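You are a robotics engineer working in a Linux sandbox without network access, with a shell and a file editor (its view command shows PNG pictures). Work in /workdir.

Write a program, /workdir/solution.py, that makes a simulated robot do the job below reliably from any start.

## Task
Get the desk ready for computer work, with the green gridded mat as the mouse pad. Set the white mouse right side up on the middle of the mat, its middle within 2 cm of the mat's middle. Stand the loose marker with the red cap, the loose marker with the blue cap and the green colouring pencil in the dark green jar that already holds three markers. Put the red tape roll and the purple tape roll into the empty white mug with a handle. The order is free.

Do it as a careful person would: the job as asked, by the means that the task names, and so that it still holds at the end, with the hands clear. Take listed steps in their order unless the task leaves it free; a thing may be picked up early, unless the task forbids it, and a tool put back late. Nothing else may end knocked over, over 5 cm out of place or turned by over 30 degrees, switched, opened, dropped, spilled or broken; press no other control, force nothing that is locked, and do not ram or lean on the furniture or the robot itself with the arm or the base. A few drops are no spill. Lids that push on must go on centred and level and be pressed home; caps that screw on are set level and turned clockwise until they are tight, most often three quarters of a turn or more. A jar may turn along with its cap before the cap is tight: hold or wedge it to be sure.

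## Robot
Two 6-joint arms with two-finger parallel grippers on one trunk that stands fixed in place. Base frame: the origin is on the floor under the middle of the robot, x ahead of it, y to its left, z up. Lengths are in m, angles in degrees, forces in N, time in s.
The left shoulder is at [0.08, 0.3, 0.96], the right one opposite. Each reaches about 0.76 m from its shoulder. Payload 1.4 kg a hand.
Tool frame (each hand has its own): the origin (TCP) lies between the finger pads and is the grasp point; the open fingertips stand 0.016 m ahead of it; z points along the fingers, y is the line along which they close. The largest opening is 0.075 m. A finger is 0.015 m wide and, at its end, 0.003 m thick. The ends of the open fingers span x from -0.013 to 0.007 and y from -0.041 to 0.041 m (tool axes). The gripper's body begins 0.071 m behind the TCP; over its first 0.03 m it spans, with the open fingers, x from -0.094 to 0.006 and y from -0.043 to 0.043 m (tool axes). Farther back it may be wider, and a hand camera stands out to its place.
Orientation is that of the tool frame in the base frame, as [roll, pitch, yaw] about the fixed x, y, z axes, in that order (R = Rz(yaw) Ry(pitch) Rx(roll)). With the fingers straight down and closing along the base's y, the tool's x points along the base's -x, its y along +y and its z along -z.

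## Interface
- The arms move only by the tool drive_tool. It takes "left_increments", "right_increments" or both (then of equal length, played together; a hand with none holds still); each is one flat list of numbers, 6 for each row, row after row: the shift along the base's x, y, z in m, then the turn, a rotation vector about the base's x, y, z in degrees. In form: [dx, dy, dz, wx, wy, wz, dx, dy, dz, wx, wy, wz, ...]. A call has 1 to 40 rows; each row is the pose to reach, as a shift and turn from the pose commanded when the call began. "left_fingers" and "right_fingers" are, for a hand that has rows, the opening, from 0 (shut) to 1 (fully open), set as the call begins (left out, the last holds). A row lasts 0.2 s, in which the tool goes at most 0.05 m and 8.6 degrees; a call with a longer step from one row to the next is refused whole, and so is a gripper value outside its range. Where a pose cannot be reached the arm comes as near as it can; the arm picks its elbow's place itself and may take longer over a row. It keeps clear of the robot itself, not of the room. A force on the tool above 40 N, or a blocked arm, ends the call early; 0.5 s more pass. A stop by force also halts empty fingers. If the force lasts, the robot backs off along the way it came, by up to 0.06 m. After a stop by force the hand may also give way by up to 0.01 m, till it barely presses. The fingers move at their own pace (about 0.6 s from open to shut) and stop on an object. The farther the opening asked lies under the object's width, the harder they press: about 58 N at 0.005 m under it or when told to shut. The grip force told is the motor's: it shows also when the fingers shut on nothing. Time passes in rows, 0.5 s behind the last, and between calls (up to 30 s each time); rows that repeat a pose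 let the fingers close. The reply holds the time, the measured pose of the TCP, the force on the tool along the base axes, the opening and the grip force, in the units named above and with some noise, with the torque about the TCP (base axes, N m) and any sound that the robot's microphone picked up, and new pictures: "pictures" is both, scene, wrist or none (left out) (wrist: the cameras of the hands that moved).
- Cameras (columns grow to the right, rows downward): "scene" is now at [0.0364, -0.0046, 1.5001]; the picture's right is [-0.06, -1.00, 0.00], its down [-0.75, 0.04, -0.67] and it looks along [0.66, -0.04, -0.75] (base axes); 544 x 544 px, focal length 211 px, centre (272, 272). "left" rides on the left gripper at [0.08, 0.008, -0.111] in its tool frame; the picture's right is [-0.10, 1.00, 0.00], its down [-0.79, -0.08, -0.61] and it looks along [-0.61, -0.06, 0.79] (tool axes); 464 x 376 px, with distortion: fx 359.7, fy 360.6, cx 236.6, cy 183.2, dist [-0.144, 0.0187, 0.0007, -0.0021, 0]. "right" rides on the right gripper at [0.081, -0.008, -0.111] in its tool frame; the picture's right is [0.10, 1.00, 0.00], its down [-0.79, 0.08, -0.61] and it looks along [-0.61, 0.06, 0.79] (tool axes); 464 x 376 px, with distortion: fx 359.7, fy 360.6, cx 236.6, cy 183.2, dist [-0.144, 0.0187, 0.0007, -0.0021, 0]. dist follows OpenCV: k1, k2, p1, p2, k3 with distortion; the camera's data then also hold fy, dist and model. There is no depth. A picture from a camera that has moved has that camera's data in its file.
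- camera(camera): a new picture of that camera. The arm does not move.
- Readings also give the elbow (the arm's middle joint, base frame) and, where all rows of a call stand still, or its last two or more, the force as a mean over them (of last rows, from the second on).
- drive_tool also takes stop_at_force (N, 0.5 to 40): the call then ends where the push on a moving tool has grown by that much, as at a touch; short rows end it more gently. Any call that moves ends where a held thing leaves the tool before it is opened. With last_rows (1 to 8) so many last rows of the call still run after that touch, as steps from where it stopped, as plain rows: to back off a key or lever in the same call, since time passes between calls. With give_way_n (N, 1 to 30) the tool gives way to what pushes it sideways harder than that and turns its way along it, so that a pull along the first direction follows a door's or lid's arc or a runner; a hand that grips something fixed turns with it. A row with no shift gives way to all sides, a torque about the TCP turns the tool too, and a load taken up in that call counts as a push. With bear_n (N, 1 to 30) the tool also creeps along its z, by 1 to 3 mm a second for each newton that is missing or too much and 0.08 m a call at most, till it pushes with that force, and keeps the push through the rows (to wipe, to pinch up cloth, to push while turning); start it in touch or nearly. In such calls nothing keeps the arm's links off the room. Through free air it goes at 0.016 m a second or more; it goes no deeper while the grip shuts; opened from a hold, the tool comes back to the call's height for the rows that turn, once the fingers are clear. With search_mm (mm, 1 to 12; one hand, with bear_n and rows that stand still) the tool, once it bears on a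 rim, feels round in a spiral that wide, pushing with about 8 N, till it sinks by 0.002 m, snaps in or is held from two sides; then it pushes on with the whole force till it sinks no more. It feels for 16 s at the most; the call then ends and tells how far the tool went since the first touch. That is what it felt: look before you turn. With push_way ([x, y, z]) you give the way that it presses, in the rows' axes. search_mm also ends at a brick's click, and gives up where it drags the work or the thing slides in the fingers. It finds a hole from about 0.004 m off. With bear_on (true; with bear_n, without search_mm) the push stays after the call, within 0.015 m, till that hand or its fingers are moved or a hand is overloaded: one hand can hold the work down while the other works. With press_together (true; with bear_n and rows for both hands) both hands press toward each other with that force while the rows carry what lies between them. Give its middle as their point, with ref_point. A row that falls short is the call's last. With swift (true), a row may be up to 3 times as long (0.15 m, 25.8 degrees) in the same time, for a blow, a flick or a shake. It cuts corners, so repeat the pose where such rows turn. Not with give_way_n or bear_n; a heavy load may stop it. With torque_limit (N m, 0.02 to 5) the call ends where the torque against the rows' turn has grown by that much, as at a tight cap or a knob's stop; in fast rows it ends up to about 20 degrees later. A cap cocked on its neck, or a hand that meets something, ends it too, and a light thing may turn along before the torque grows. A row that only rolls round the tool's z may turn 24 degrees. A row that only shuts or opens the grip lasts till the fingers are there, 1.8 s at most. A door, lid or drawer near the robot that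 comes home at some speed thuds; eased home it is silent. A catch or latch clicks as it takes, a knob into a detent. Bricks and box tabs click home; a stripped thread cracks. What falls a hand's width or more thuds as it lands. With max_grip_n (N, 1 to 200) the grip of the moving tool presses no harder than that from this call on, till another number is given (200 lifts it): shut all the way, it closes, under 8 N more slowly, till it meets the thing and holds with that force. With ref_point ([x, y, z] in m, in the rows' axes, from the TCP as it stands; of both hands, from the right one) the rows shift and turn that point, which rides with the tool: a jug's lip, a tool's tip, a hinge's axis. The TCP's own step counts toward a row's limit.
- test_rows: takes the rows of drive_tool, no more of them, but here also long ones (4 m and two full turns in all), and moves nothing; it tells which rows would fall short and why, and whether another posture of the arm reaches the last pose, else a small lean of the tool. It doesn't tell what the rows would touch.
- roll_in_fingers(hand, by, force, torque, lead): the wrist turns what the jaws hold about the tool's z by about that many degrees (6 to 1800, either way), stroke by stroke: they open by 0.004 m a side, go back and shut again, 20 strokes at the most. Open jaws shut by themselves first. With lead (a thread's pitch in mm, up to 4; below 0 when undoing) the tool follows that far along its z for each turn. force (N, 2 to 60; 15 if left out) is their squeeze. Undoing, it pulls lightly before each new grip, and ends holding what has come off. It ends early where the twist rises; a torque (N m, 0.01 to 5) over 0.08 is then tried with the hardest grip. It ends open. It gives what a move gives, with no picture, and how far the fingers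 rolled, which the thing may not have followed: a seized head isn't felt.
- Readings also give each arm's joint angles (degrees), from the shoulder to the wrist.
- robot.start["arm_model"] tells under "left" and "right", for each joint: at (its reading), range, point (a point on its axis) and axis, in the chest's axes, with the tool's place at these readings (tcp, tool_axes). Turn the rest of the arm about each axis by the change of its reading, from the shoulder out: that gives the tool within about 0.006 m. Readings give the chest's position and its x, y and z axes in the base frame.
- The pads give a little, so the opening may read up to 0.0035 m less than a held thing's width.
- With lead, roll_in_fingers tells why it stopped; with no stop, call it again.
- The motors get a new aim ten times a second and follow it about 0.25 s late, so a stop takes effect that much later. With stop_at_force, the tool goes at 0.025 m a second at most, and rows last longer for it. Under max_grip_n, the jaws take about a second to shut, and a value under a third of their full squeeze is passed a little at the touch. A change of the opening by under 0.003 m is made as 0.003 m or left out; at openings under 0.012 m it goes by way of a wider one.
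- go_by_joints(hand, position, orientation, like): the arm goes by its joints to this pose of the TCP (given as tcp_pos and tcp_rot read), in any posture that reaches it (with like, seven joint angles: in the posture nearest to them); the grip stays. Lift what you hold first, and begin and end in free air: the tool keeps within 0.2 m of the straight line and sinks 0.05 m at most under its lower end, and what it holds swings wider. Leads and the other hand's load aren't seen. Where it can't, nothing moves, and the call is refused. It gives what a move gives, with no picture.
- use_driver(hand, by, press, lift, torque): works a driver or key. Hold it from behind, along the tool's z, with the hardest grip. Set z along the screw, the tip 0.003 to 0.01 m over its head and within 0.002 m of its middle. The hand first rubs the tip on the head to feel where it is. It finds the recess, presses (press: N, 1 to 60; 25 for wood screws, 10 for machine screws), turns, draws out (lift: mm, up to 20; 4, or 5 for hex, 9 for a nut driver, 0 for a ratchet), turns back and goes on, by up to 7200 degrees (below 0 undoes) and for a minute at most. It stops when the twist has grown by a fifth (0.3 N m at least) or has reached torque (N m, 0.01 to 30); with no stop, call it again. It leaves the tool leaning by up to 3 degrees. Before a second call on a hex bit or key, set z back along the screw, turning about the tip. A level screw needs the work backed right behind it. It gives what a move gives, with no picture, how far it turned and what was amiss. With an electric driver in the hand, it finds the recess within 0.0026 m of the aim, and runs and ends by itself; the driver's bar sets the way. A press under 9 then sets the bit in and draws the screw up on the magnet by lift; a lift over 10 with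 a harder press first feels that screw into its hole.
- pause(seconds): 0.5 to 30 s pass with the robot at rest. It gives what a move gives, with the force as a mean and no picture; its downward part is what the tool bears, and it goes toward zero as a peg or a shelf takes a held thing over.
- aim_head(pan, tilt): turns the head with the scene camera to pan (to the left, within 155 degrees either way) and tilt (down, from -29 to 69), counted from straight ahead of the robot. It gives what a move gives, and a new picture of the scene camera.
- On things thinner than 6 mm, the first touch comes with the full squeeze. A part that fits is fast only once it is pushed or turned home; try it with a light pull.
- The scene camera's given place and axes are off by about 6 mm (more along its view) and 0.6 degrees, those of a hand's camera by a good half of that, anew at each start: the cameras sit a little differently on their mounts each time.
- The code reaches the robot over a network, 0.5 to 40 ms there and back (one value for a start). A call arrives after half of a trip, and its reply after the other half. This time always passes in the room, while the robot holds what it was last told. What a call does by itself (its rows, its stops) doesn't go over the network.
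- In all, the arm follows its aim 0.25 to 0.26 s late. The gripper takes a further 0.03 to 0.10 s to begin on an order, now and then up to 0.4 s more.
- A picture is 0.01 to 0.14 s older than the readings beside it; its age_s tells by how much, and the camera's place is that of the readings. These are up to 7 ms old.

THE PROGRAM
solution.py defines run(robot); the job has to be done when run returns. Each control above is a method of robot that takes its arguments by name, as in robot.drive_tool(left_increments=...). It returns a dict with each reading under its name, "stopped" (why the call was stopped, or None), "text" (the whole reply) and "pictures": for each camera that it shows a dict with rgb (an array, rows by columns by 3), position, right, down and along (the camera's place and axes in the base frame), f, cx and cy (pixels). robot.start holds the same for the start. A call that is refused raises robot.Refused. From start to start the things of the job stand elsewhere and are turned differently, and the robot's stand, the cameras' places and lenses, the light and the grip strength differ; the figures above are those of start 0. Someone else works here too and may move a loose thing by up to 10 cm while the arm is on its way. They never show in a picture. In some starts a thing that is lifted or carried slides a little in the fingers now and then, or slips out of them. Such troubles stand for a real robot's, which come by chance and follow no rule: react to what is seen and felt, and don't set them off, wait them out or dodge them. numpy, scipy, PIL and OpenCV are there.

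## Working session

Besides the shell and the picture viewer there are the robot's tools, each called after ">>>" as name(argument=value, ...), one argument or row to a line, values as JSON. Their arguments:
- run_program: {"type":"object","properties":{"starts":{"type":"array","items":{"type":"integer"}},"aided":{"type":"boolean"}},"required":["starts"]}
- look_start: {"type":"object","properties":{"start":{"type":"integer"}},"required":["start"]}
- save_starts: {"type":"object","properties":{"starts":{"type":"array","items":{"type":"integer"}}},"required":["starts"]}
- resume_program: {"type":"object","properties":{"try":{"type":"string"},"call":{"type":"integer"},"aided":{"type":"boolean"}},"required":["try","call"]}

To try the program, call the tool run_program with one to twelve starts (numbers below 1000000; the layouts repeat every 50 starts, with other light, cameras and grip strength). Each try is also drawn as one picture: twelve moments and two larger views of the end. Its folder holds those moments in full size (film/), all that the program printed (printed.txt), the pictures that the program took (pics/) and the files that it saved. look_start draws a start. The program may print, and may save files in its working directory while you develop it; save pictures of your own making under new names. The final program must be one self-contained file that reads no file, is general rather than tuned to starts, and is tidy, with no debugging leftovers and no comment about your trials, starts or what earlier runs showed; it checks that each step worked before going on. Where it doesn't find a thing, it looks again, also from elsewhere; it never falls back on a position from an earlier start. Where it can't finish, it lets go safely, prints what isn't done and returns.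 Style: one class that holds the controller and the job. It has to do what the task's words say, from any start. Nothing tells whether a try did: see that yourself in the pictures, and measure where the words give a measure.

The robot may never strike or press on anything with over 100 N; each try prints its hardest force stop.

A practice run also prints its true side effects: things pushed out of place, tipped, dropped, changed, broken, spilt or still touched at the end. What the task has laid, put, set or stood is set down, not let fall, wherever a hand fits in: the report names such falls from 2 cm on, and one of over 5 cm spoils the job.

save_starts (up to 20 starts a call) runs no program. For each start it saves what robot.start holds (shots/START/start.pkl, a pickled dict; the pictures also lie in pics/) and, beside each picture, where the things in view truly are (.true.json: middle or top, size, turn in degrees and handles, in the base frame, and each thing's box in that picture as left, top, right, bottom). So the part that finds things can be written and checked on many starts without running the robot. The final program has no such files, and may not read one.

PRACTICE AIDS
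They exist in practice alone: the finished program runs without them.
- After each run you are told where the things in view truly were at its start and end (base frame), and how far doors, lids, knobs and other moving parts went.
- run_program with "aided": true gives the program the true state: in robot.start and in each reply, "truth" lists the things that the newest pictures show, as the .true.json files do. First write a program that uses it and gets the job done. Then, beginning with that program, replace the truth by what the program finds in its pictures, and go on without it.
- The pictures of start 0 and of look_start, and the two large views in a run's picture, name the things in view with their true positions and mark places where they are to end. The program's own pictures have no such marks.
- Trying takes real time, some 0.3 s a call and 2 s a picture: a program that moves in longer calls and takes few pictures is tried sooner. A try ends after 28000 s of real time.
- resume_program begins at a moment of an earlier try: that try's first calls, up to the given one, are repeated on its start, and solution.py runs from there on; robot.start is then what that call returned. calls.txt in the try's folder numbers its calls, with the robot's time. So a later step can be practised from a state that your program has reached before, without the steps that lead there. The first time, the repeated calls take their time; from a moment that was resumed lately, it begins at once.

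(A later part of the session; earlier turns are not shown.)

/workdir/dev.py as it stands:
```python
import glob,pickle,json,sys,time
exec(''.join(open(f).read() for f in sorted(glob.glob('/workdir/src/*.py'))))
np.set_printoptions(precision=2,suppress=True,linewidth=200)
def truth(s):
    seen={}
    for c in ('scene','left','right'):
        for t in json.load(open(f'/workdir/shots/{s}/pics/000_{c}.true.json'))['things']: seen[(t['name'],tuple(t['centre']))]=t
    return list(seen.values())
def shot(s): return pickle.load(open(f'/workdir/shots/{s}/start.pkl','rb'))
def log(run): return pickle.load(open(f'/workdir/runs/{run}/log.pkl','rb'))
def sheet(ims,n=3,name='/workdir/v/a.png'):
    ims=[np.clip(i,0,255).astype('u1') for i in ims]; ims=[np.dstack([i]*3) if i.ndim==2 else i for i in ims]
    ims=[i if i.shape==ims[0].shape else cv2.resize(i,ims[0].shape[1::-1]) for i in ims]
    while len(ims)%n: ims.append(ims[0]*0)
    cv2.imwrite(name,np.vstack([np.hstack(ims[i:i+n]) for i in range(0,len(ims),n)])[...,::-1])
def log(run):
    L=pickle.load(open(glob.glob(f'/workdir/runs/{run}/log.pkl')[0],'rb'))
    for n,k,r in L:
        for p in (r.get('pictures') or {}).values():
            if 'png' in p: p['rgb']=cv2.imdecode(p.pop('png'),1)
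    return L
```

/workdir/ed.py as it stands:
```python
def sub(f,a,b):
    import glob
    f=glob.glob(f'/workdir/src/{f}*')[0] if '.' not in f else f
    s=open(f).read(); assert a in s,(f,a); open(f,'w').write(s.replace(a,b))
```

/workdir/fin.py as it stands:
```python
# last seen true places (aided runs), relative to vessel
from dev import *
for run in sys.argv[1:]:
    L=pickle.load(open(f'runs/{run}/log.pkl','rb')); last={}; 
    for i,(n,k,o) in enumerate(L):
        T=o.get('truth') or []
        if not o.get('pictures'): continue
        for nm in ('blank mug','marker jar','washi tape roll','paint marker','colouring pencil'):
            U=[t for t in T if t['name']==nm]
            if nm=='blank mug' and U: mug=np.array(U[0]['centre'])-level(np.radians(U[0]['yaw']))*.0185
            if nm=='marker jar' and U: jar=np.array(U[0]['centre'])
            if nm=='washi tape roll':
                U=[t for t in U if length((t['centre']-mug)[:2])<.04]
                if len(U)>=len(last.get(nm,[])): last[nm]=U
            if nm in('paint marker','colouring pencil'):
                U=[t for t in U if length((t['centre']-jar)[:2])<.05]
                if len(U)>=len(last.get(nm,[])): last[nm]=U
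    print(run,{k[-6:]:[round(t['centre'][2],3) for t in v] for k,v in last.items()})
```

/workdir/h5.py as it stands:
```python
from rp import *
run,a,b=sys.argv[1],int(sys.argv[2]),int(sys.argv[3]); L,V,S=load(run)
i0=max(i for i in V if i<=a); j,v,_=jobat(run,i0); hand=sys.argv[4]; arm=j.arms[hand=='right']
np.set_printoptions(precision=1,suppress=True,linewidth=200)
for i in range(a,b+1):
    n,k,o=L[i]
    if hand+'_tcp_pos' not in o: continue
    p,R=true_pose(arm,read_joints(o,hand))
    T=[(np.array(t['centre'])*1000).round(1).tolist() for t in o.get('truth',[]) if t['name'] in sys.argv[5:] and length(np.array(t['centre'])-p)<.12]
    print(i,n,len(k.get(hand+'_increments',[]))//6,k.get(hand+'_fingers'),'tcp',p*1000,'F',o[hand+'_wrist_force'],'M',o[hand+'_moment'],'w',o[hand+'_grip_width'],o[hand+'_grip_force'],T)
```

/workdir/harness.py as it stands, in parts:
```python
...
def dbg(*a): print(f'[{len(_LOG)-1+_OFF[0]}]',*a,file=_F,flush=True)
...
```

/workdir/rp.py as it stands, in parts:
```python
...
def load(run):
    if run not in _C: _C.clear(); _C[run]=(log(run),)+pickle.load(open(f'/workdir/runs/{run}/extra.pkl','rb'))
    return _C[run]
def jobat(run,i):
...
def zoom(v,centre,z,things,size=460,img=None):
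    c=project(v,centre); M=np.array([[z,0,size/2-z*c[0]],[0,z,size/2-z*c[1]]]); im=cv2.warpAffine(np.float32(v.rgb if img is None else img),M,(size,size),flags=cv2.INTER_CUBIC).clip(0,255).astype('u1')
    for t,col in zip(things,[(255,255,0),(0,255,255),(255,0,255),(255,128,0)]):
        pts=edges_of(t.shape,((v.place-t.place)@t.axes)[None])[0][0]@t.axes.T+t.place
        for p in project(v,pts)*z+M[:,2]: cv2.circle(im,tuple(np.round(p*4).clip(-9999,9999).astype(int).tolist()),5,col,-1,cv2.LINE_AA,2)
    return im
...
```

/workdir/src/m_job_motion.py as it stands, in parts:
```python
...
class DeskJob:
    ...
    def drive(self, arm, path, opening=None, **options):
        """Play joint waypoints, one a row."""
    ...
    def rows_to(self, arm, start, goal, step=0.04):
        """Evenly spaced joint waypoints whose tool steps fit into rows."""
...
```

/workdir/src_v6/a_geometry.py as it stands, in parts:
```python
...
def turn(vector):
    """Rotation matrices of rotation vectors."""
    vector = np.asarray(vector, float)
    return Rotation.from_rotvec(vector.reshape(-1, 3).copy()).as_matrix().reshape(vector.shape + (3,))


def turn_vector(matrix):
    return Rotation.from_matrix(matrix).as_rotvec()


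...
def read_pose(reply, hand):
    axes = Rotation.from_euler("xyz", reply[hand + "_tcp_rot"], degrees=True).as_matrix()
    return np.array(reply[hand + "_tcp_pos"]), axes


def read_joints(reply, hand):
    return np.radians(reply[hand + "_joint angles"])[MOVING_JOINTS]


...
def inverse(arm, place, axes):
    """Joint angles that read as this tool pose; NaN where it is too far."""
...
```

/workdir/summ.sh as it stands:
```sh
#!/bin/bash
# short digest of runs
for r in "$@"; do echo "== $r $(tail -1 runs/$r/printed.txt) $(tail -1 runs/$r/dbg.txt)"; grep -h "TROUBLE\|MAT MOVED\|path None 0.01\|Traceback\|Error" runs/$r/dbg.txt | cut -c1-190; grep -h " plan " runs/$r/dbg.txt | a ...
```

```bash
cd /workdir && python3 h5.py 018_start209 120 128 left "paint marker"; python3 h5.py 018_start161 259 268 left "wireless mouse"; cat > h17.py <<'E'
from rp import *
ims=[]
for run,i in (('018_start209',120),('018_start209',117),('018_start309',128),('018_start309',131)):
    L,V,S=load(run); i=max(k for k in V if k<=i); j,v,a=jobat(run,i); ims.append(cv2.resize(v.rgb,(560,480)) if a else zoom(v,np.array([.33,.2,.75]),4,[],560)[40:520])
sheet(ims,2)
E
python3 h17.py
```

```text
120 drive_tool 1 None tcp [297.8 125.6 827.4] F [-2.2, 1.8, 0.2] M [0.04, 0.0, 0.04] w 0.0251 0.2 [[264.0, 170.0, 756.0]]
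121 drive_tool 3 None tcp [300.  121.1 789.2] F [0.5, 0.0, 1.4] M [0.04, 0.01, -0.04] w 0.0251 0.0 [[264.0, 170.0, 756.0], [394.0, 145.0, 756.0]]
122 drive_tool 2 None tcp [301.3 123.1 780.8] F [-0.8, -1.0, 1.8] M [0.04, 0.05, 0.01] w 0.0251 0.0 [[264.0, 170.0, 756.0], [394.0, 145.0, 756.0]]
123 drive_tool 3 None tcp [300.7 122.2 770.6] F [-0.2, 0.4, 4.7] M [-0.18, -0.04, -0.02] w 0.0251 0.0 [[264.0, 170.0, 756.0], [394.0, 145.0, 756.0]]
124 drive_tool 3 0.0 tcp [300.7 121.7 770.8] F [0.6, 0.4, 4.8] M [-0.02, 0.0, -0.04] w 0.0126 51.8 [[263.0, 170.0, 756.0], [394.0, 145.0, 756.0]]
125 drive_tool 5 None tcp [303.3 121.5 792.5] F [0.2, 0.5, -2.7] M [-0.02, -0.02, 0.04] w 0.0123 51.7 [[267.0, 169.0, 777.0], [394.0, 145.0, 756.0]]
126 drive_tool 3 None tcp [305.  117.7 828.4] F [-0.8, 1.0, -1.5] M [0.03, -0.05, 0.01] w 0.0 39.3 [[394.0, 145.0, 756.0]]
127 drive_tool 3 0.33866666666666667 tcp [304.4 118.  828.2] F [0.6, -0.4, -0.1] M [-0.02, 0.0, -0.02] w 0.025 0.1 [[394.0, 145.0, 756.0]]
128 drive_tool 39 None tcp [-370.   674.2 1028.5] F [-1.1, 0.7, 1.2] M [-0.05, -0.07, -0.04] w 0.025 0.1 []
259 drive_tool 3 0.0 tcp [448.3 213.2 768.8] F [-0.4, -0.4, 6.0] M [0.01, 0.11, 0.01] w 0.057 53.3 [[451.0, 211.0, 767.0]]
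260 drive_tool 5 None tcp [445.6 212.3 788.1] F [2.2, 0.0, -3.3] M [0.06, -0.01, 0.03] w 0.057 52.7 [[448.0, 211.0, 785.0]]
261 drive_tool 4 None tcp [438.6 209.5 822.8] F [-1.1, 1.0, -0.7] M [0.01, -0.05, 0.01] w 0.057 53.0 [[441.0, 209.0, 820.0]]
262 drive_tool 7 None tcp [517.9  38.6 822.8] F [-6.6, 4.7, -0.7] M [-0.03, -0.02, -0.03] w 0.057 52.8 [[522.0, 39.0, 821.0]]
263 drive_tool 3 None tcp [525.7  39.6 786.2] F [5.3, -4.2, 0.1] M [-0.04, 0.1, -0.06] w 0.057 53.2 [[528.0, 39.0, 783.0]]
264 drive_tool 2 None tcp [518.6  45.6 777.9] F [5.7, -3.9, -2.3] M [0.0, 0.05, -0.04] w 0.057 52.9 [[521.0, 44.0, 775.0]]
265 drive_tool 2 None tcp [532.7  39.3 809.2] F [1.3, -0.1, -2.8] M [-0.05, -0.03, -0.04] w 0.057 53.1 [[535.0, 37.0, 806.0]]
266 drive_tool 4 None tcp [528.   37.2 798.8] F [-0.7, 1.2, 0.8] M [-0.03, 0.03, -0.03] w 0.057 53.5 [[532.0, 38.0, 797.0]]
267 drive_tool 3 None tcp [513.7  42.1 818.3] F [5.7, -2.8, -1.7] M [-0.01, -0.02, -0.04] w 0.057 53.4 [[518.0, 43.0, 816.0]]
268 drive_tool 6 None tcp [457.5 126.2 820.6] F [5.1, -2.2, -0.2] M [0.05, 0.02, 0.05] w 0.057 52.9 [[460.0, 125.0, 818.0]]
```

View /workdir/v/a.png

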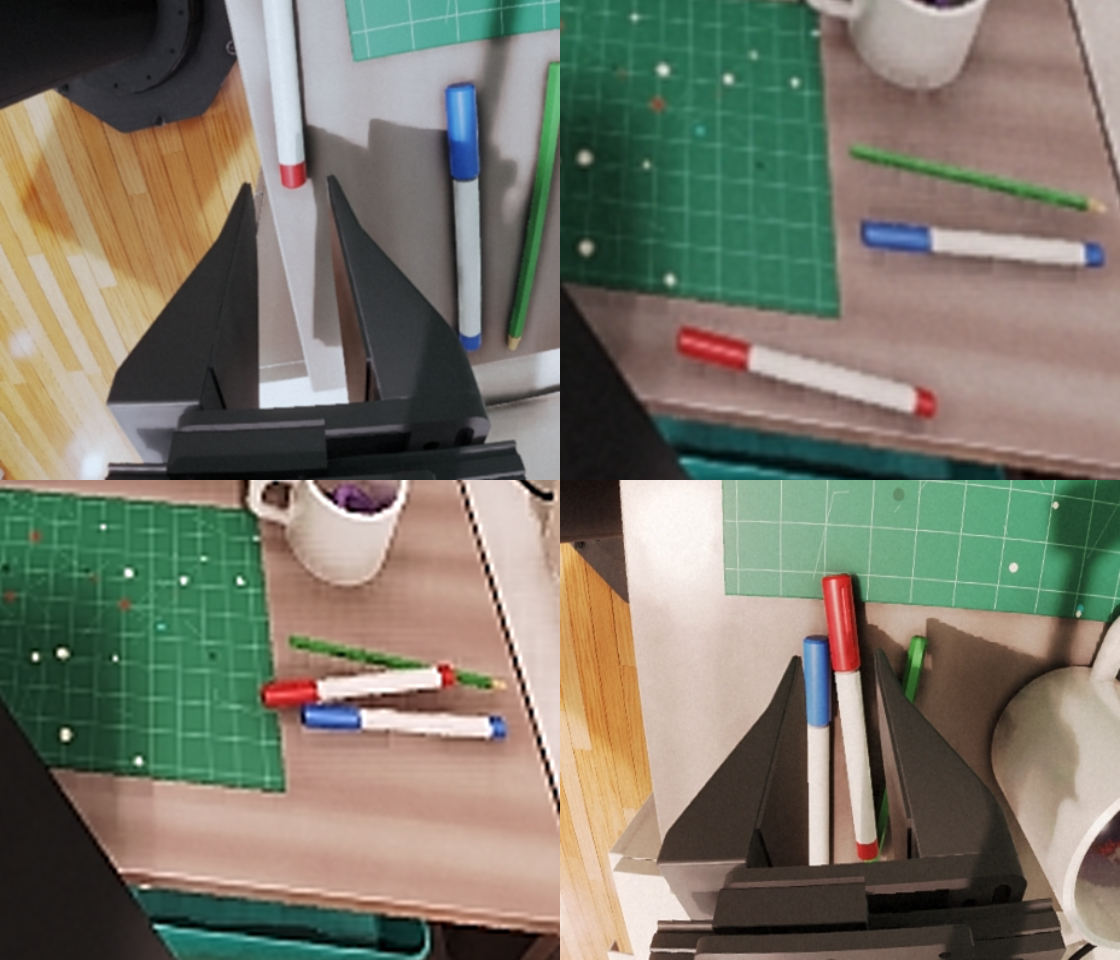

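```bash
cd /workdir && sed -n 1,255p src/a_geometry.py | grep -n "JOINT_DRAG\|JOINT_PLAY" ; sed -n '/^def make_arm/,/^def project/p' src/a_geometry.py | head -130; cat > h18.py <<'E'
from rp import *
run,a,b,hand=sys.argv[1],int(sys.argv[2]),int(sys.argv[3]),sys.argv[4]; L,V,S=load(run)
np.set_printoptions(precision=3,suppress=True,linewidth=200)
for i in range(a,b+1):
    n,k,o=L[i]; print(i,o['time_s'],np.array(o[hand+'_joint angles']),o[hand+'_tcp_pos'],o[hand+'_tcp_rot'],np.array(k.get(hand+'_increments',[0]*6))[-6:],[l for l in o['text'].split('\n') if 'joints allow' in l])
E
python3 h18.py 018_start161 260 268 left
```

```text
32:JOINT_DRAG = np.radians([[-0.33, -1.0, -0.5, -0.45, -0.35, -0.3], [0.33, 0.62, 0.5, 0.3, 0.3, 0.35]])
34:JOINT_PLAY = np.radians([0.13, 0.07, 0.0, 0.0, 0.06, 0.05])
def make_arm(start, hand):
    """Link lengths, joint ranges and camera mount of one arm."""
    model = start["arm_model"][hand]
    chest = np.array(start["chest position"])
    at = np.radians(model["at"])[MOVING_JOINTS]
    point = np.array(model["point"])[MOVING_JOINTS] + chest
    axis = unit(np.array(model["axis"])[MOVING_JOINTS])
    wrist = point[5] + axis[5] * ((point[4] - point[5]) @ axis[5])
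    upper, fore = point[2] - point[1], point[3] - point[2]
    place, axes = read_pose(start, hand)
    camera = make_view(start["pictures"][hand])
    return Record(
        hand=hand, sign=np.sign(axis[0, 2]), base=at_height(point[0], point[1, 2]),
        links=(length((point[1] - point[0])[:2]), length(upper), length(fore), length(wrist - point[3])),
        crook=at[2] - np.arccos(unit(upper) @ unit(fore)),
        wrist=np.array(model["tool_axes"]) @ (wrist - chest - model["tcp"]),
        limits=np.radians(model["range"])[MOVING_JOINTS],
        eye=axes.T @ (camera.place - place), eye_axes=axes.T @ camera.axes, lens=camera,
        error=0 * ERROR_SPREAD, command=(place, axes), aim=read_joints(start, hand),
        opening=FULL_OPENING, hold=None, load=NO_LOAD, tone=None, watching=False)


def forward(arm, q):
    """Tool pose as the motors would read it at these joint angles."""
    q = np.moveaxis(np.asarray(q), -1, 0)
    azimuth, lean, fore = arm.sign * q[0], np.pi - q[1] - q[2] - q[3], q[1] + q[2] - arm.crook
    axes = tool_axes(azimuth, lean, arm.sign * (np.pi / 2 - q[4]), arm.sign * q[5])
    shoulder, upper, lower, hand = arm.links
    out = shoulder + upper * np.sin(q[1]) + lower * np.sin(fore) + hand * np.sin(lean)
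    rise = upper * np.cos(q[1]) + lower * np.cos(fore) - hand * np.cos(lean)
    return arm.base + at_height(level(azimuth) * out[..., None], rise) - axes @ arm.wrist, axes


def inverse(arm, place, axes):
    """Joint angles that read as this tool pose; NaN where it is too far."""
    wrist = place + axes @ arm.wrist - arm.base
    azimuth = heading(wrist)
    local = about("z", -azimuth) @ axes
    lean = np.arctan2(local[..., 0, 2], -local[..., 2, 2])
    side = np.arcsin(np.clip(local[..., 1, 2], -1, 1))
    rest = about("x", -side) @ about("y", lean) @ local
    roll = np.arctan2(rest[..., 1, 0], -rest[..., 0, 0])
    shoulder, upper, lower, hand = arm.links
    out = length(wrist[..., :2]) - shoulder - hand * np.sin(lean)
    rise = wrist[..., 2] + hand * np.cos(lean)
    cosine = (out ** 2 + rise ** 2 - upper ** 2 - lower ** 2) / (2 * upper * lower)
    bend = np.arccos(np.where(np.abs(cosine) <= 1, cosine, np.nan))
    lift = np.arctan2(out, rise) - np.arctan2(lower * np.sin(bend), upper + lower * cosine)
    elbow = bend + arm.crook
    return np.stack([arm.sign * azimuth, lift, elbow, np.pi - lean - lift - elbow,
                     np.pi / 2 - arm.sign * side, arm.sign * roll], -1)


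def sag(arm, q):
    """How far the joints give under the arm's own weight."""
    hand = 1.6 * np.sin(q[..., 1:4].sum(-1))
    elbow = hand + 5.1 * np.sin(q[..., 1] + q[..., 2] - arm.crook)
    shoulder = elbow + 8.5 * np.sin(q[..., 1])
    return np.stack([shoulder, elbow, hand], -1) * [0.0007, 0.001, 0.0025] @ np.eye(6)[1:4]


def true_pose(arm, q, error=None):
    """Where the tool truly is at these joint readings."""
    error = arm.error if error is None else error
    place, axes = forward(arm, q + sag(arm, q) + error[:6])
    tilt = turn(error[9:12])
    return arm.base + error[6:9] + apply(tilt, place + axes @ error[18:] - arm.base), tilt @ axes


def joints_for(arm, place, axes):
    """Joint readings at which the tool truly has this pose."""
    back = turn(-arm.error[9:12])
    place = arm.base + apply(back, place - axes @ arm.error[18:] - arm.base - arm.error[6:9])
    q = inverse(arm, place, back @ axes) - arm.error[:6]
    return q - sag(arm, q - sag(arm, q))


def eye_pose(arm, q, error=None):
    """Where the hand camera truly is at these joint readings."""
    error = arm.error if error is None else error
    place, axes = true_pose(arm, q, error)
    return place + axes @ (arm.eye + error[12:15]), axes @ turn(error[15:18]) @ arm.eye_axes


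def joint_room(arm, q):
    """Least angle left to a joint's end or to the stretched elbow; negative if out of reach."""
    room = np.minimum(q - arm.limits[:, 0], arm.limits[:, 1] - q).min(-1)
    return np.nan_to_num(np.minimum(room, q[..., 2] - arm.crook - np.radians(10)), nan=-1.0)


# ---------------------------------------------------------------- cameras

def make_view(picture):
    u, _, vt = np.linalg.svd(np.array([picture["right"], picture["down"], picture["along"]]).T)
    return Record(rgb=np.asarray(picture["rgb"], np.float32), place=np.array(picture["position"], float),
                  axes=u @ vt, focus=np.array([picture["f"], picture.get("fy", picture["f"])]),
                  centre=np.array([picture["cx"], picture["cy"]]) - 0.5,
                  dist=np.array(picture.get("dist", np.zeros(5)), float))


def changed(record, **fields):
    return Record(**{**vars(record), **fields})


def from_hand(view, arm, q):
    """A hand camera's view with the pose that it truly has at these joint readings."""
    place, axes = eye_pose(arm, q)
    return changed(view, place=place, axes=axes)


def project(view, points):
260 483.4 [ 13.8  33.2   0.  107.9  20.6  96.4  17.5] [0.4505, 0.2093, 0.7861] [179.6, 19.3, -175.4] [ 0.006 -0.005  0.038 -0.81  -1.388 -0.615] ["left joints allow a turn about the tool's z of: [140.0, -100.0]"]
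261 484.7 [ 14.3  27.9   0.  107.   26.9  96.2  17.7] [0.4438, 0.2072, 0.821] [179.8, 19.2, -175.6] [-0.01  -0.001  0.033  0.494  0.088 -0.031] ["left joints allow a turn about the tool's z of: [140.0, -100.0]"]
262 486.6 [30.6 59.7  0.  50.4 52.8 99.9 29.9] [0.5225, 0.0344, 0.8235] [-179.8, 19.7, -179.2] [ 0.075 -0.172 -0.006  0.193  0.513 -3.651] ["left joints allow a turn about the tool's z of: [150.0, -90.0]"]
263 487.7 [ 30.2  64.    0.   50.5  48.4 100.1  29.6] [0.5302, 0.0357, 0.7862] [180.0, 19.7, -179.1] [ 0.009  0.005 -0.039  0.128  0.218  0.577] ["left joints allow a turn about the tool's z of: [150.0, -90.0]"]
264 488.7 [ 30.1  62.9   0.   54.5  46.5 100.4  29.9] [0.5233, 0.0415, 0.778] [179.3, 19.1, -178.8] [-0.001  0.002  0.01  -0.278 -1.106  0.484] ["left joints allow a turn about the tool's z of: [150.0, -90.0]"]
265 489.6 [ 29.9  61.2   0.   51.   48.2 100.4  30. ] [0.5372, 0.0346, 0.81] [-178.7, 22.1, -177.9] [ 0.013 -0.007  0.033 -1.577 -3.002  0.05 ] ["left joints allow a turn about the tool's z of: [150.0, -90.0]"]
266 490.9 [ 30.3  62.    0.   51.7  47.6 100.2  29.8] [0.5328, 0.0327, 0.7998] [-179.1, 21.3, -178.7] [-0.011 -0.001 -0.031  1.289  3.023 -1.166] ["left joints allow a turn about the tool's z of: [150.0, -90.0]"]
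267 492.0 [ 30.6  58.6   0.   53.5  51.2 100.2  29.9] [0.5188, 0.0379, 0.8192] [179.8, 19.6, -179.2] [-0.01   0.002  0.037  0.162  0.314  0.044] ["left joints allow a turn about the tool's z of: [150.0, -90.0]"]
268 493.8 [23.7 36.   0.  94.3 30.3 88.3 -5.1] [0.4623, 0.1226, 0.8197] [179.9, 19.5, 150.9] [ -0.055   0.088  -0.002   0.214  -0.261 -30.058] ["left joints allow a turn about the tool's z of: [110.0, -120.0]"]
```

```bash
cd /workdir && cat > h18.py <<'E'
from rp import *
run,a,b,hand=sys.argv[1],int(sys.argv[2]),int(sys.argv[3]),sys.argv[4]; L,V,S=load(run)
i0=max(i for i in V if i<=a); j,v,_=jobat(run,i0); arm=j.arms[hand=='right']; p,R=arm.command
np.set_printoptions(precision=2,suppress=True,linewidth=200)
for i in range(i0+1,b+1):
    n,k,o=L[i]
    if hand+'_increments' not in k: continue
    rows=np.reshape(k[hand+'_increments'],(-1,6)); Q=[inverse(arm,p+r[:3],turn(np.radians(r[3:]))@R) for r in rows]
    p,R=p+rows[-1,:3],turn(np.radians(rows[-1,3:]))@R
    if i>=a: q=read_joints(o,hand); print(i,o['time_s'],len(rows),'aim',np.degrees(Q[-1]),'q',np.degrees(q),'lead',np.degrees(Q[-1]-q))
E
python3 h18.py 018_start161 259 268 left; python3 - <<'E'
import sys; sys.argv=['']
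from rp import *
L,V,S=load('018_start161'); print(L[264][2]['text'][:900])
E
```

```text
259 481.9 3 aim [ 13.58  35.93 110.4   14.96  96.68  18.09] q [ 13.7  36.  108.7  16.6  96.7  17.8] lead [-0.12 -0.07  1.7  -1.64 -0.02  0.29]
260 483.4 5 aim [ 13.87  30.88 108.37  20.49  96.13  17.94] q [ 13.8  33.2 107.9  20.6  96.4  17.5] lead [ 0.07 -2.32  0.47 -0.11 -0.27  0.44]
261 484.7 4 aim [ 14.53  25.38 108.11  26.49  96.78  18.37] q [ 14.3  27.9 107.   26.9  96.2  17.7] lead [ 0.23 -2.52  1.11 -0.41  0.58  0.67]
262 486.6 7 aim [ 31.02  57.86  53.16  51.42 100.91  30.67] q [30.6 59.7 50.4 52.8 99.9 29.9] lead [ 0.42 -1.84  2.76 -1.38  1.01  0.77]
263 487.7 3 aim [ 30.03  62.03  54.03  46.56 100.79  30.27] q [ 30.2  64.   50.5  48.4 100.1  29.6] lead [-0.17 -1.97  3.53 -1.84  0.69  0.67]
264 488.7 2 aim [ 30.03  59.37  57.06  45.17 101.23  30.64] q [ 30.1  62.9  54.5  46.5 100.4  29.9] lead [-0.07 -3.53  2.56 -1.33  0.83  0.74]
265 489.6 2 aim [ 30.03  57.8   53.18  47.22 101.38  30.64] q [ 29.9  61.2  51.   48.2 100.4  30. ] lead [ 0.13 -3.4   2.18 -0.98  0.98  0.64]
266 490.9 4 aim [ 30.6   60.79  54.03  46.56 100.79  30.22] q [ 30.3  62.   51.7  47.6 100.2  29.8] lead [ 0.3  -1.21  2.33 -1.04  0.59  0.42]
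267 492.0 3 aim [ 31.02  56.24  54.16  51.42 100.91  30.67] q [ 30.6  58.6  53.5  51.2 100.2  29.9] lead [ 0.42 -2.36  0.66  0.22  0.71  0.77]
268 493.8 6 aim [23.34 33.53 95.13 30.11 88.06 -5.  ] q [23.7 36.  94.3 30.3 88.3 -5.1] lead [-0.36 -2.47  0.83 -0.19 -0.24  0.1 ]
time_s: 488.7
left_tcp_pos: [0.5233, 0.0415, 0.778]
left_tcp_rot: [179.3, 19.1, -178.8]
left_wrist_force: [5.7, -3.9, -2.3]
left_moment: [0.0, 0.05, -0.04]
left_grip_width: 0.057
left_grip_force: 52.9
left_joint angles: [30.1, 62.9, 0.0, 54.5, 46.5, 100.4, 29.9]
left_elbow: [0.2809, 0.172, 1.0799]
right_tcp_pos: [0.299, -0.4633, 1.0192]
right_tcp_rot: [180.0, 14.6, 145.6]
right_wrist_force: [2.7, -1.1, 1.6]
right_moment: [-0.04, 0.0, 0.0]
right_grip_width: 0.0137
right_grip_force: 0.0
right_joint angles: [-34.3, 0.4, 0.0, 94.5, 70.5, 90.0, 0.1]
right_elbow: [0.0781, -0.3119, 1.2241]
left joints allow a turn about the tool's z of: [150.0, -90.0]
chest position: [0.0, 0.0001, 0.96]
chest axes: [[1.0, 0.0, 0.0], [0.0, 1.0, 0.0], [0.0, 0.0, 1.0]]
head pan, tilt: [4.8, 21.7]
```

```bash
cd /workdir && cat > h19.py <<'E'
from rp import *
def drift(run,hand):
    L=log(run); p,R=read_pose(L[0][2],hand); out=[]
    for i,(n,k,o) in enumerate(L):
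        if hand+'_increments' not in k: continue
        r=np.reshape(k[hand+'_increments'],(-1,6))[-1]; p,R=p+r[:3],turn(np.radians(r[3:]))@R
        m,M=read_pose(o,hand)
        if o['stopped'] or 'out of reach' in o['text']: p,R=m,M; out.append((i,np.full(6,np.nan))); continue
        out.append((i,np.r_[(p-m)*1000,np.degrees(turn_vector(R@M.T))]))
    return out
if __name__=='__main__':
  np.set_printoptions(precision=1,suppress=True,linewidth=200)
  D=drift(sys.argv[1],sys.argv[2])
  for i,d in D[::int(sys.argv[3])]: print(i,d)
E
python3 h19.py 018_start161 left 4
```

```text
1 [-1.8 -0.3  0.9 -0.4 -0.2 -0.1]
15 [-1.1 -0.5  4.9 -0.5 -0.8  0.1]
19 [ 0.9 -3.   7.1 -0.3 -1.  -0.1]
23 [-1.9 -0.3 -5.3  0.6  0.4  0.2]
27 [-0.4 -1.5 -2.   0.6 -0.   0.1]
50 [-2.2 -1.4 -2.7 -0.1  0.4 -0. ]
85 [ 4.  -4.  -3.6  0.2  0.2  0.1]
89 [ 3.5 -1.5 12.7  0.1 -1.2 -0.3]
93 [ 1.   1.8  8.  -0.1 -0.1 -0.3]
97 [ 0.2 -3.6  6.9 -0.8 -0.5 -0.1]
101 [-0.2 -3.4 -3.6 -0.3 -0.1 -0.1]
105 [-1.1 -0.9  2.1 -0.1 -0.4 -0.2]
167 [-3.7  2.8  3.2  0.7 -0.2  0.6]
199 [-2.   1.7  5.9  0.6 -0.5  0.8]
248 [-7.   0.9  5.6  0.7 -0.   1.2]
254 [-4.5 -0.9  1.9  0.2 -0.4  0.5]
258 [-4.4  2.4 -5.4  0.  -0.1  0.5]
262 [-3.   0.4  3.4  0.3 -0.9  0.6]
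266 [-4.1  1.1 -0.4  0.4 -0.1  0.3]
270 [ 4.   0.3 14.7 -0.9 -1.9  1. ]
274 [-0.2  0.6  2.8 -0.8 -0.7  0.4]
278 [-4.1  2.6  7.1  0.3 -0.5  1.1]
283 [-3.5  0.4  0.6  0.1 -0.3  0.8]
287 [ 3.7 -1.4 14.2 -1.3 -1.9  0.6]
291 [ 5.3  2.1 18.7 -0.6 -2.2  1.3]
295 [-0.4 -1.6 12.3 -0.4 -1.3  0.5]
299 [ 0.1 -1.5 15.5 -0.7 -1.7  0.6]
```

```bash
cd /workdir && cat > h20.py <<'E'
from h19 import *
import re,glob
np.set_printoptions(precision=1,suppress=True,linewidth=200)
for f in sorted(glob.glob('runs/01[2-8]*/dbg.txt')):
    S=re.findall(r'\[(\d+)\]\s+reply: stopped[^(]*\((\w+) hand\): (.{20})',open(f).read())
    if len(S)!=1: continue
    i,h,why=S[0]; i=int(i); run=f.split('/')[1]; o='left' if h=='right' else 'right'
    D=drift(run,o); a=np.array([d for k,d in D if k<i]); b=np.array([d for k,d in D if k>i])
    if len(b)>10: print(run,i,h,why,len(a),len(b),'last before',a[-1],'median shift',np.median(b,0)-np.median(a,0))
E
python3 h20.py
```

```text
012_start23 182 right the held thing left  48 33 last before [-1.8  0.7  4.   0.6 -0.3  0.5] median shift [-0.3 -1.7  5.6 -0.1 -0.5  0.3]
013_start57 122 right the held thing left  22 33 last before [-2.5 -2.7  1.1  0.3  0.3  0.1] median shift [ 0.7 -3.9 -0.6  0.3  0.3 -0.1]
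013_start58 180 right the held thing left  50 31 last before [-2.3 -3.3  2.  -0.1  0.3  0.6] median shift [ 0.2 -3.6  2.5  0.1 -0.4  0.7]
013_start61 220 right the held thing left  53 28 last before [-4.9  0.6  0.9  0.   0.2  0.5] median shift [-0.9 -1.2  2.2 -0.  -0.1  0.1]
013_start64 204 right the held thing left  52 28 last before [-1.6  1.2  2.8  0.5 -0.3  0.6] median shift [-0.5  0.7  6.3  0.  -0.7  0.6]
013_start67 144 right the held thing left  43 36 last before [-3.1 -2.3  1.1 -0.4  0.1 -0.2] median shift [-1.3 -2.3  2.9 -0.4 -0.  -0.4]
014_start57 126 right the held thing left  23 38 last before [-2.  -4.2 -6.4  0.1  0.4 -0.7] median shift [-1.5 -4.6 -9.2 -0.3 -0.1 -0.7]
016_start118 139 right the held thing left  44 33 last before [-1.   0.4  4.3  0.3 -0.2  0.4] median shift [ 1.1 -0.7 -0.8  0.3 -0.3  0. ]
017_start132 127 right the held thing left  23 64 last before [ 2.1  0.1 -2.3 -0.1 -0.4 -0.4] median shift [ 1.4 -2.1 -1.7  0.3 -0.5 -0.6]
018_start161 212 right the held thing left  53 55 last before [-2.   1.7  5.9  0.6 -0.5  0.8] median shift [-0.4  1.7  6.8 -0.2 -0.8  0.6]
```

```bash
cd /workdir && grep -h "out of reach" runs/*/dbg.txt | cut -c1-330 | tail -4; grep -l "out of reach" runs/*/dbg.txt; python3 - <<'E'
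from ed import sub
sub('m_','''                arm.command, arm.aim = read_pose(reply, arm.hand), read_joints(reply, arm.hand)
''','''                for each in self.arms:
                    each.command, each.aim = read_pose(reply, each.hand), read_joints(reply, each.hand)
''')
sub('m_','''        """Play joint waypoints, one a row."""''','''        """Play joint waypoints, one a row. After a stop both arms are told to stay where they are."""''')
sub('m_','''            self.drive(arm, [command] * 2)''','''            self.drive(arm, self.rows_to(arm, arm.aim, command) + [command])''')
E
python3 fin.py 018_start259 018_start309 018_start152 018_start157 018_start161 018_start167 018_start174; ./summ.sh $(ls runs | grep 018_) | grep -v "nowhere"
```

```text
[19]   reply: None ["left hand out of reach, approached as far as the arm can: row 13 (row 13: the arm would meet the robot's body; short by 0.004 m and 2.0 degrees)"]
[29]   reply: None ['right hand out of reach, approached as far as the arm can: row 30 (row 30: the arm would meet the other arm; short by 0.014 m and 3.0 degrees)']
[415]   reply: None ["left hand out of reach, approached as far as the arm can: row 3 (row 3: the arm would meet the robot's body; short by 0.004 m and 0.0 degrees)", 'stops so far: 1, the hardest at 40 N']
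[427]   reply: None ["left hand out of reach, approached as far as the arm can: row 2 (row 2: the arm would meet the robot's body; short by 0.007 m and 0.0 degrees)", 'stops so far: 1, the hardest at 40 N']
runs/008_start9/dbg.txt
runs/009_start9/dbg.txt
runs/011_start9/dbg.txt
018_start259 {'e roll': [0.763, 0.778], 'marker': [0.819, 0.824, 0.822, 0.819, 0.822], 'pencil': [0.833]}
018_start309 {'e roll': [0.763, 0.777], 'marker': [0.823, 0.821, 0.824, 0.824, 0.823], 'pencil': [0.833]}
018_start152 {'e roll': [0.763, 0.778], 'marker': [0.823, 0.823, 0.824, 0.824, 0.824], 'pencil': [0.833]}
018_start157 {'e roll': [0.763, 0.883], 'marker': [0.824, 0.824, 0.824, 0.824, 0.824], 'pencil': [0.832]}
018_start161 {'e roll': [0.763, 0.778], 'marker': [0.823, 0.824, 0.824, 0.824, 0.824], 'pencil': [0.833]}
018_start167 {'e roll': [0.763, 0.778], 'marker': [0.823, 0.823, 0.824, 0.823, 0.824], 'pencil': [0.833]}
018_start174 {'e roll': [0.763, 0.778], 'marker': [0.823, 0.823, 0.824, 0.823, 0.824], 'pencil': [0.833]}
== 018_start152 The desk is ready. [258] end t= 450.6
tap:r6.3 tap:l>r4.0 tap:r1.0 red:r0.0 blu:r0.3 gre:r0.0 whi:l0.0 
4 3 5 4 10 left
2.52 3.69 6.24 5.28 2.37 within
== 018_start157 The desk is ready. [227] end t= 408.2
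tap:r6.3 tap:r5.2 red:r0.0 blu:r0.0 gre:r0.0 whi:l0.2 
1 4 2 2 9 left
1.43 2.52 1.82 1.24 1.85 within
== 018_start161 The desk is ready. [303] end t= 544.9
[212] TROUBLE stopped in row 3 (right hand): the held thing left the tool; the commanded pose is now the measured one ['put_away', 'pick', 'slide', 'travel', 'drive']
[267] TROUBLE row 1 steps farther than a row can; nothing moved ['put_away', 'lay', 'settle', 'drive', 'call', 'f', 'call', '_answer']
tap:r8.0 tap:l>r4.9 tap:r1.5 red:r0.0 blu:r0.0 gre:r1.1 gre:r1.3 whi:l0.1 whi:l0.1 
1 0 3 5 7 left
1.82 3.95 1.22 3.11 2.16 within
== 018_start167 The desk is ready. [251] end t= 447.1
tap:r6.3 tap:l>r5.6 tap:r1.0 red:r0.1 blu:r0.0 gre:r0.0 whi:l0.1 
0 3 19 2 11 left
0.91 3.50 0.80 1.21 3.14 within
== 018_start174 The desk is ready. [231] end t= 420.5
tap:r6.3 tap:r2.4 red:r0.0 blu:r0.0 gre:r0.0 whi:l0.0 
6 3 19 2 8 left
2.72 3.48 1.01 5.63 2.25 within
== 018_start209 Not done: marker with the red cap. [337] end t= 787.1
[126] TROUBLE stopped in row 3 (left hand): the held thing left the tool; the commanded pose is now the measured one ['put_away', 'pick', 'slide', 'travel', 'drive']
tap:l6.3 tap:l6.2 tap:l6.8 red:l0.8 blu:l>l6.4 blu:l1.0 gre:l>l28.9 gre:l>l28.9 gre:l3.9 whi:l9.0 
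3 1 22 13 left
0.24 7.73 2.53 2.00 0.64 within
== 018_start259 The desk is ready. [318] end t= 702.5
tap:l6.3 tap:l5.9 tap:l9.0 red:l0.8 blu:l>l6.7 blu:l>l7.3 blu:l4.0 gre:l>l29.5 gre:l>l29.4 gre:l>l29.4 gre:l>l6.7 gre:l2.1 whi:l8.6 
1 1 6 24 2 10 left
0.73 0.64 2.08 2.80 1.97 within
== 018_start309 The desk is ready. [355] end t= 791.8
[125] TROUBLE stopped in row 6 (left hand): the held thing left the tool; the commanded pose is now the measured one ['put_away', 'put_in', 'line_up', 'move', 'travel', 'drive']
[137] TROUBLE there is no room for the marker with the red cap on the mat ['put_away', 'lay']
tap:l6.3 tap:l5.9 tap:l8.1 red:l0.8 red:l>l22.8 red:l>l19.8 red:l13.0 blu:l>l4.8 blu:l1.2 gre:l>l28.5 gre:l>l28.6 gre:l>l29.3 gre:l22.9 whi:l9.5 
1 0 2 7 1 left
0.95 3.35 5.60 1.84 1.25 within
```

```bash
cd /workdir && python3 - <<'E'
from ed import sub
sub('m_','''                for each in self.arms:
''','''                for each in self.arms if reply["stopped"] else [arm]:
''')
sub('m_','''After a stop both arms are told to stay where they are."""''','''A stop resets the commanded poses of both arms."""''')
E
./build.sh empty.py; cat build.sh
```

```text
#!/bin/bash
cd /workdir; if [ -n "$1" ]; then cat src/*.py harness.py "$@" > solution.py; else cat src/*.py > solution.py; fi; python3 -m py_compile solution.py
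```

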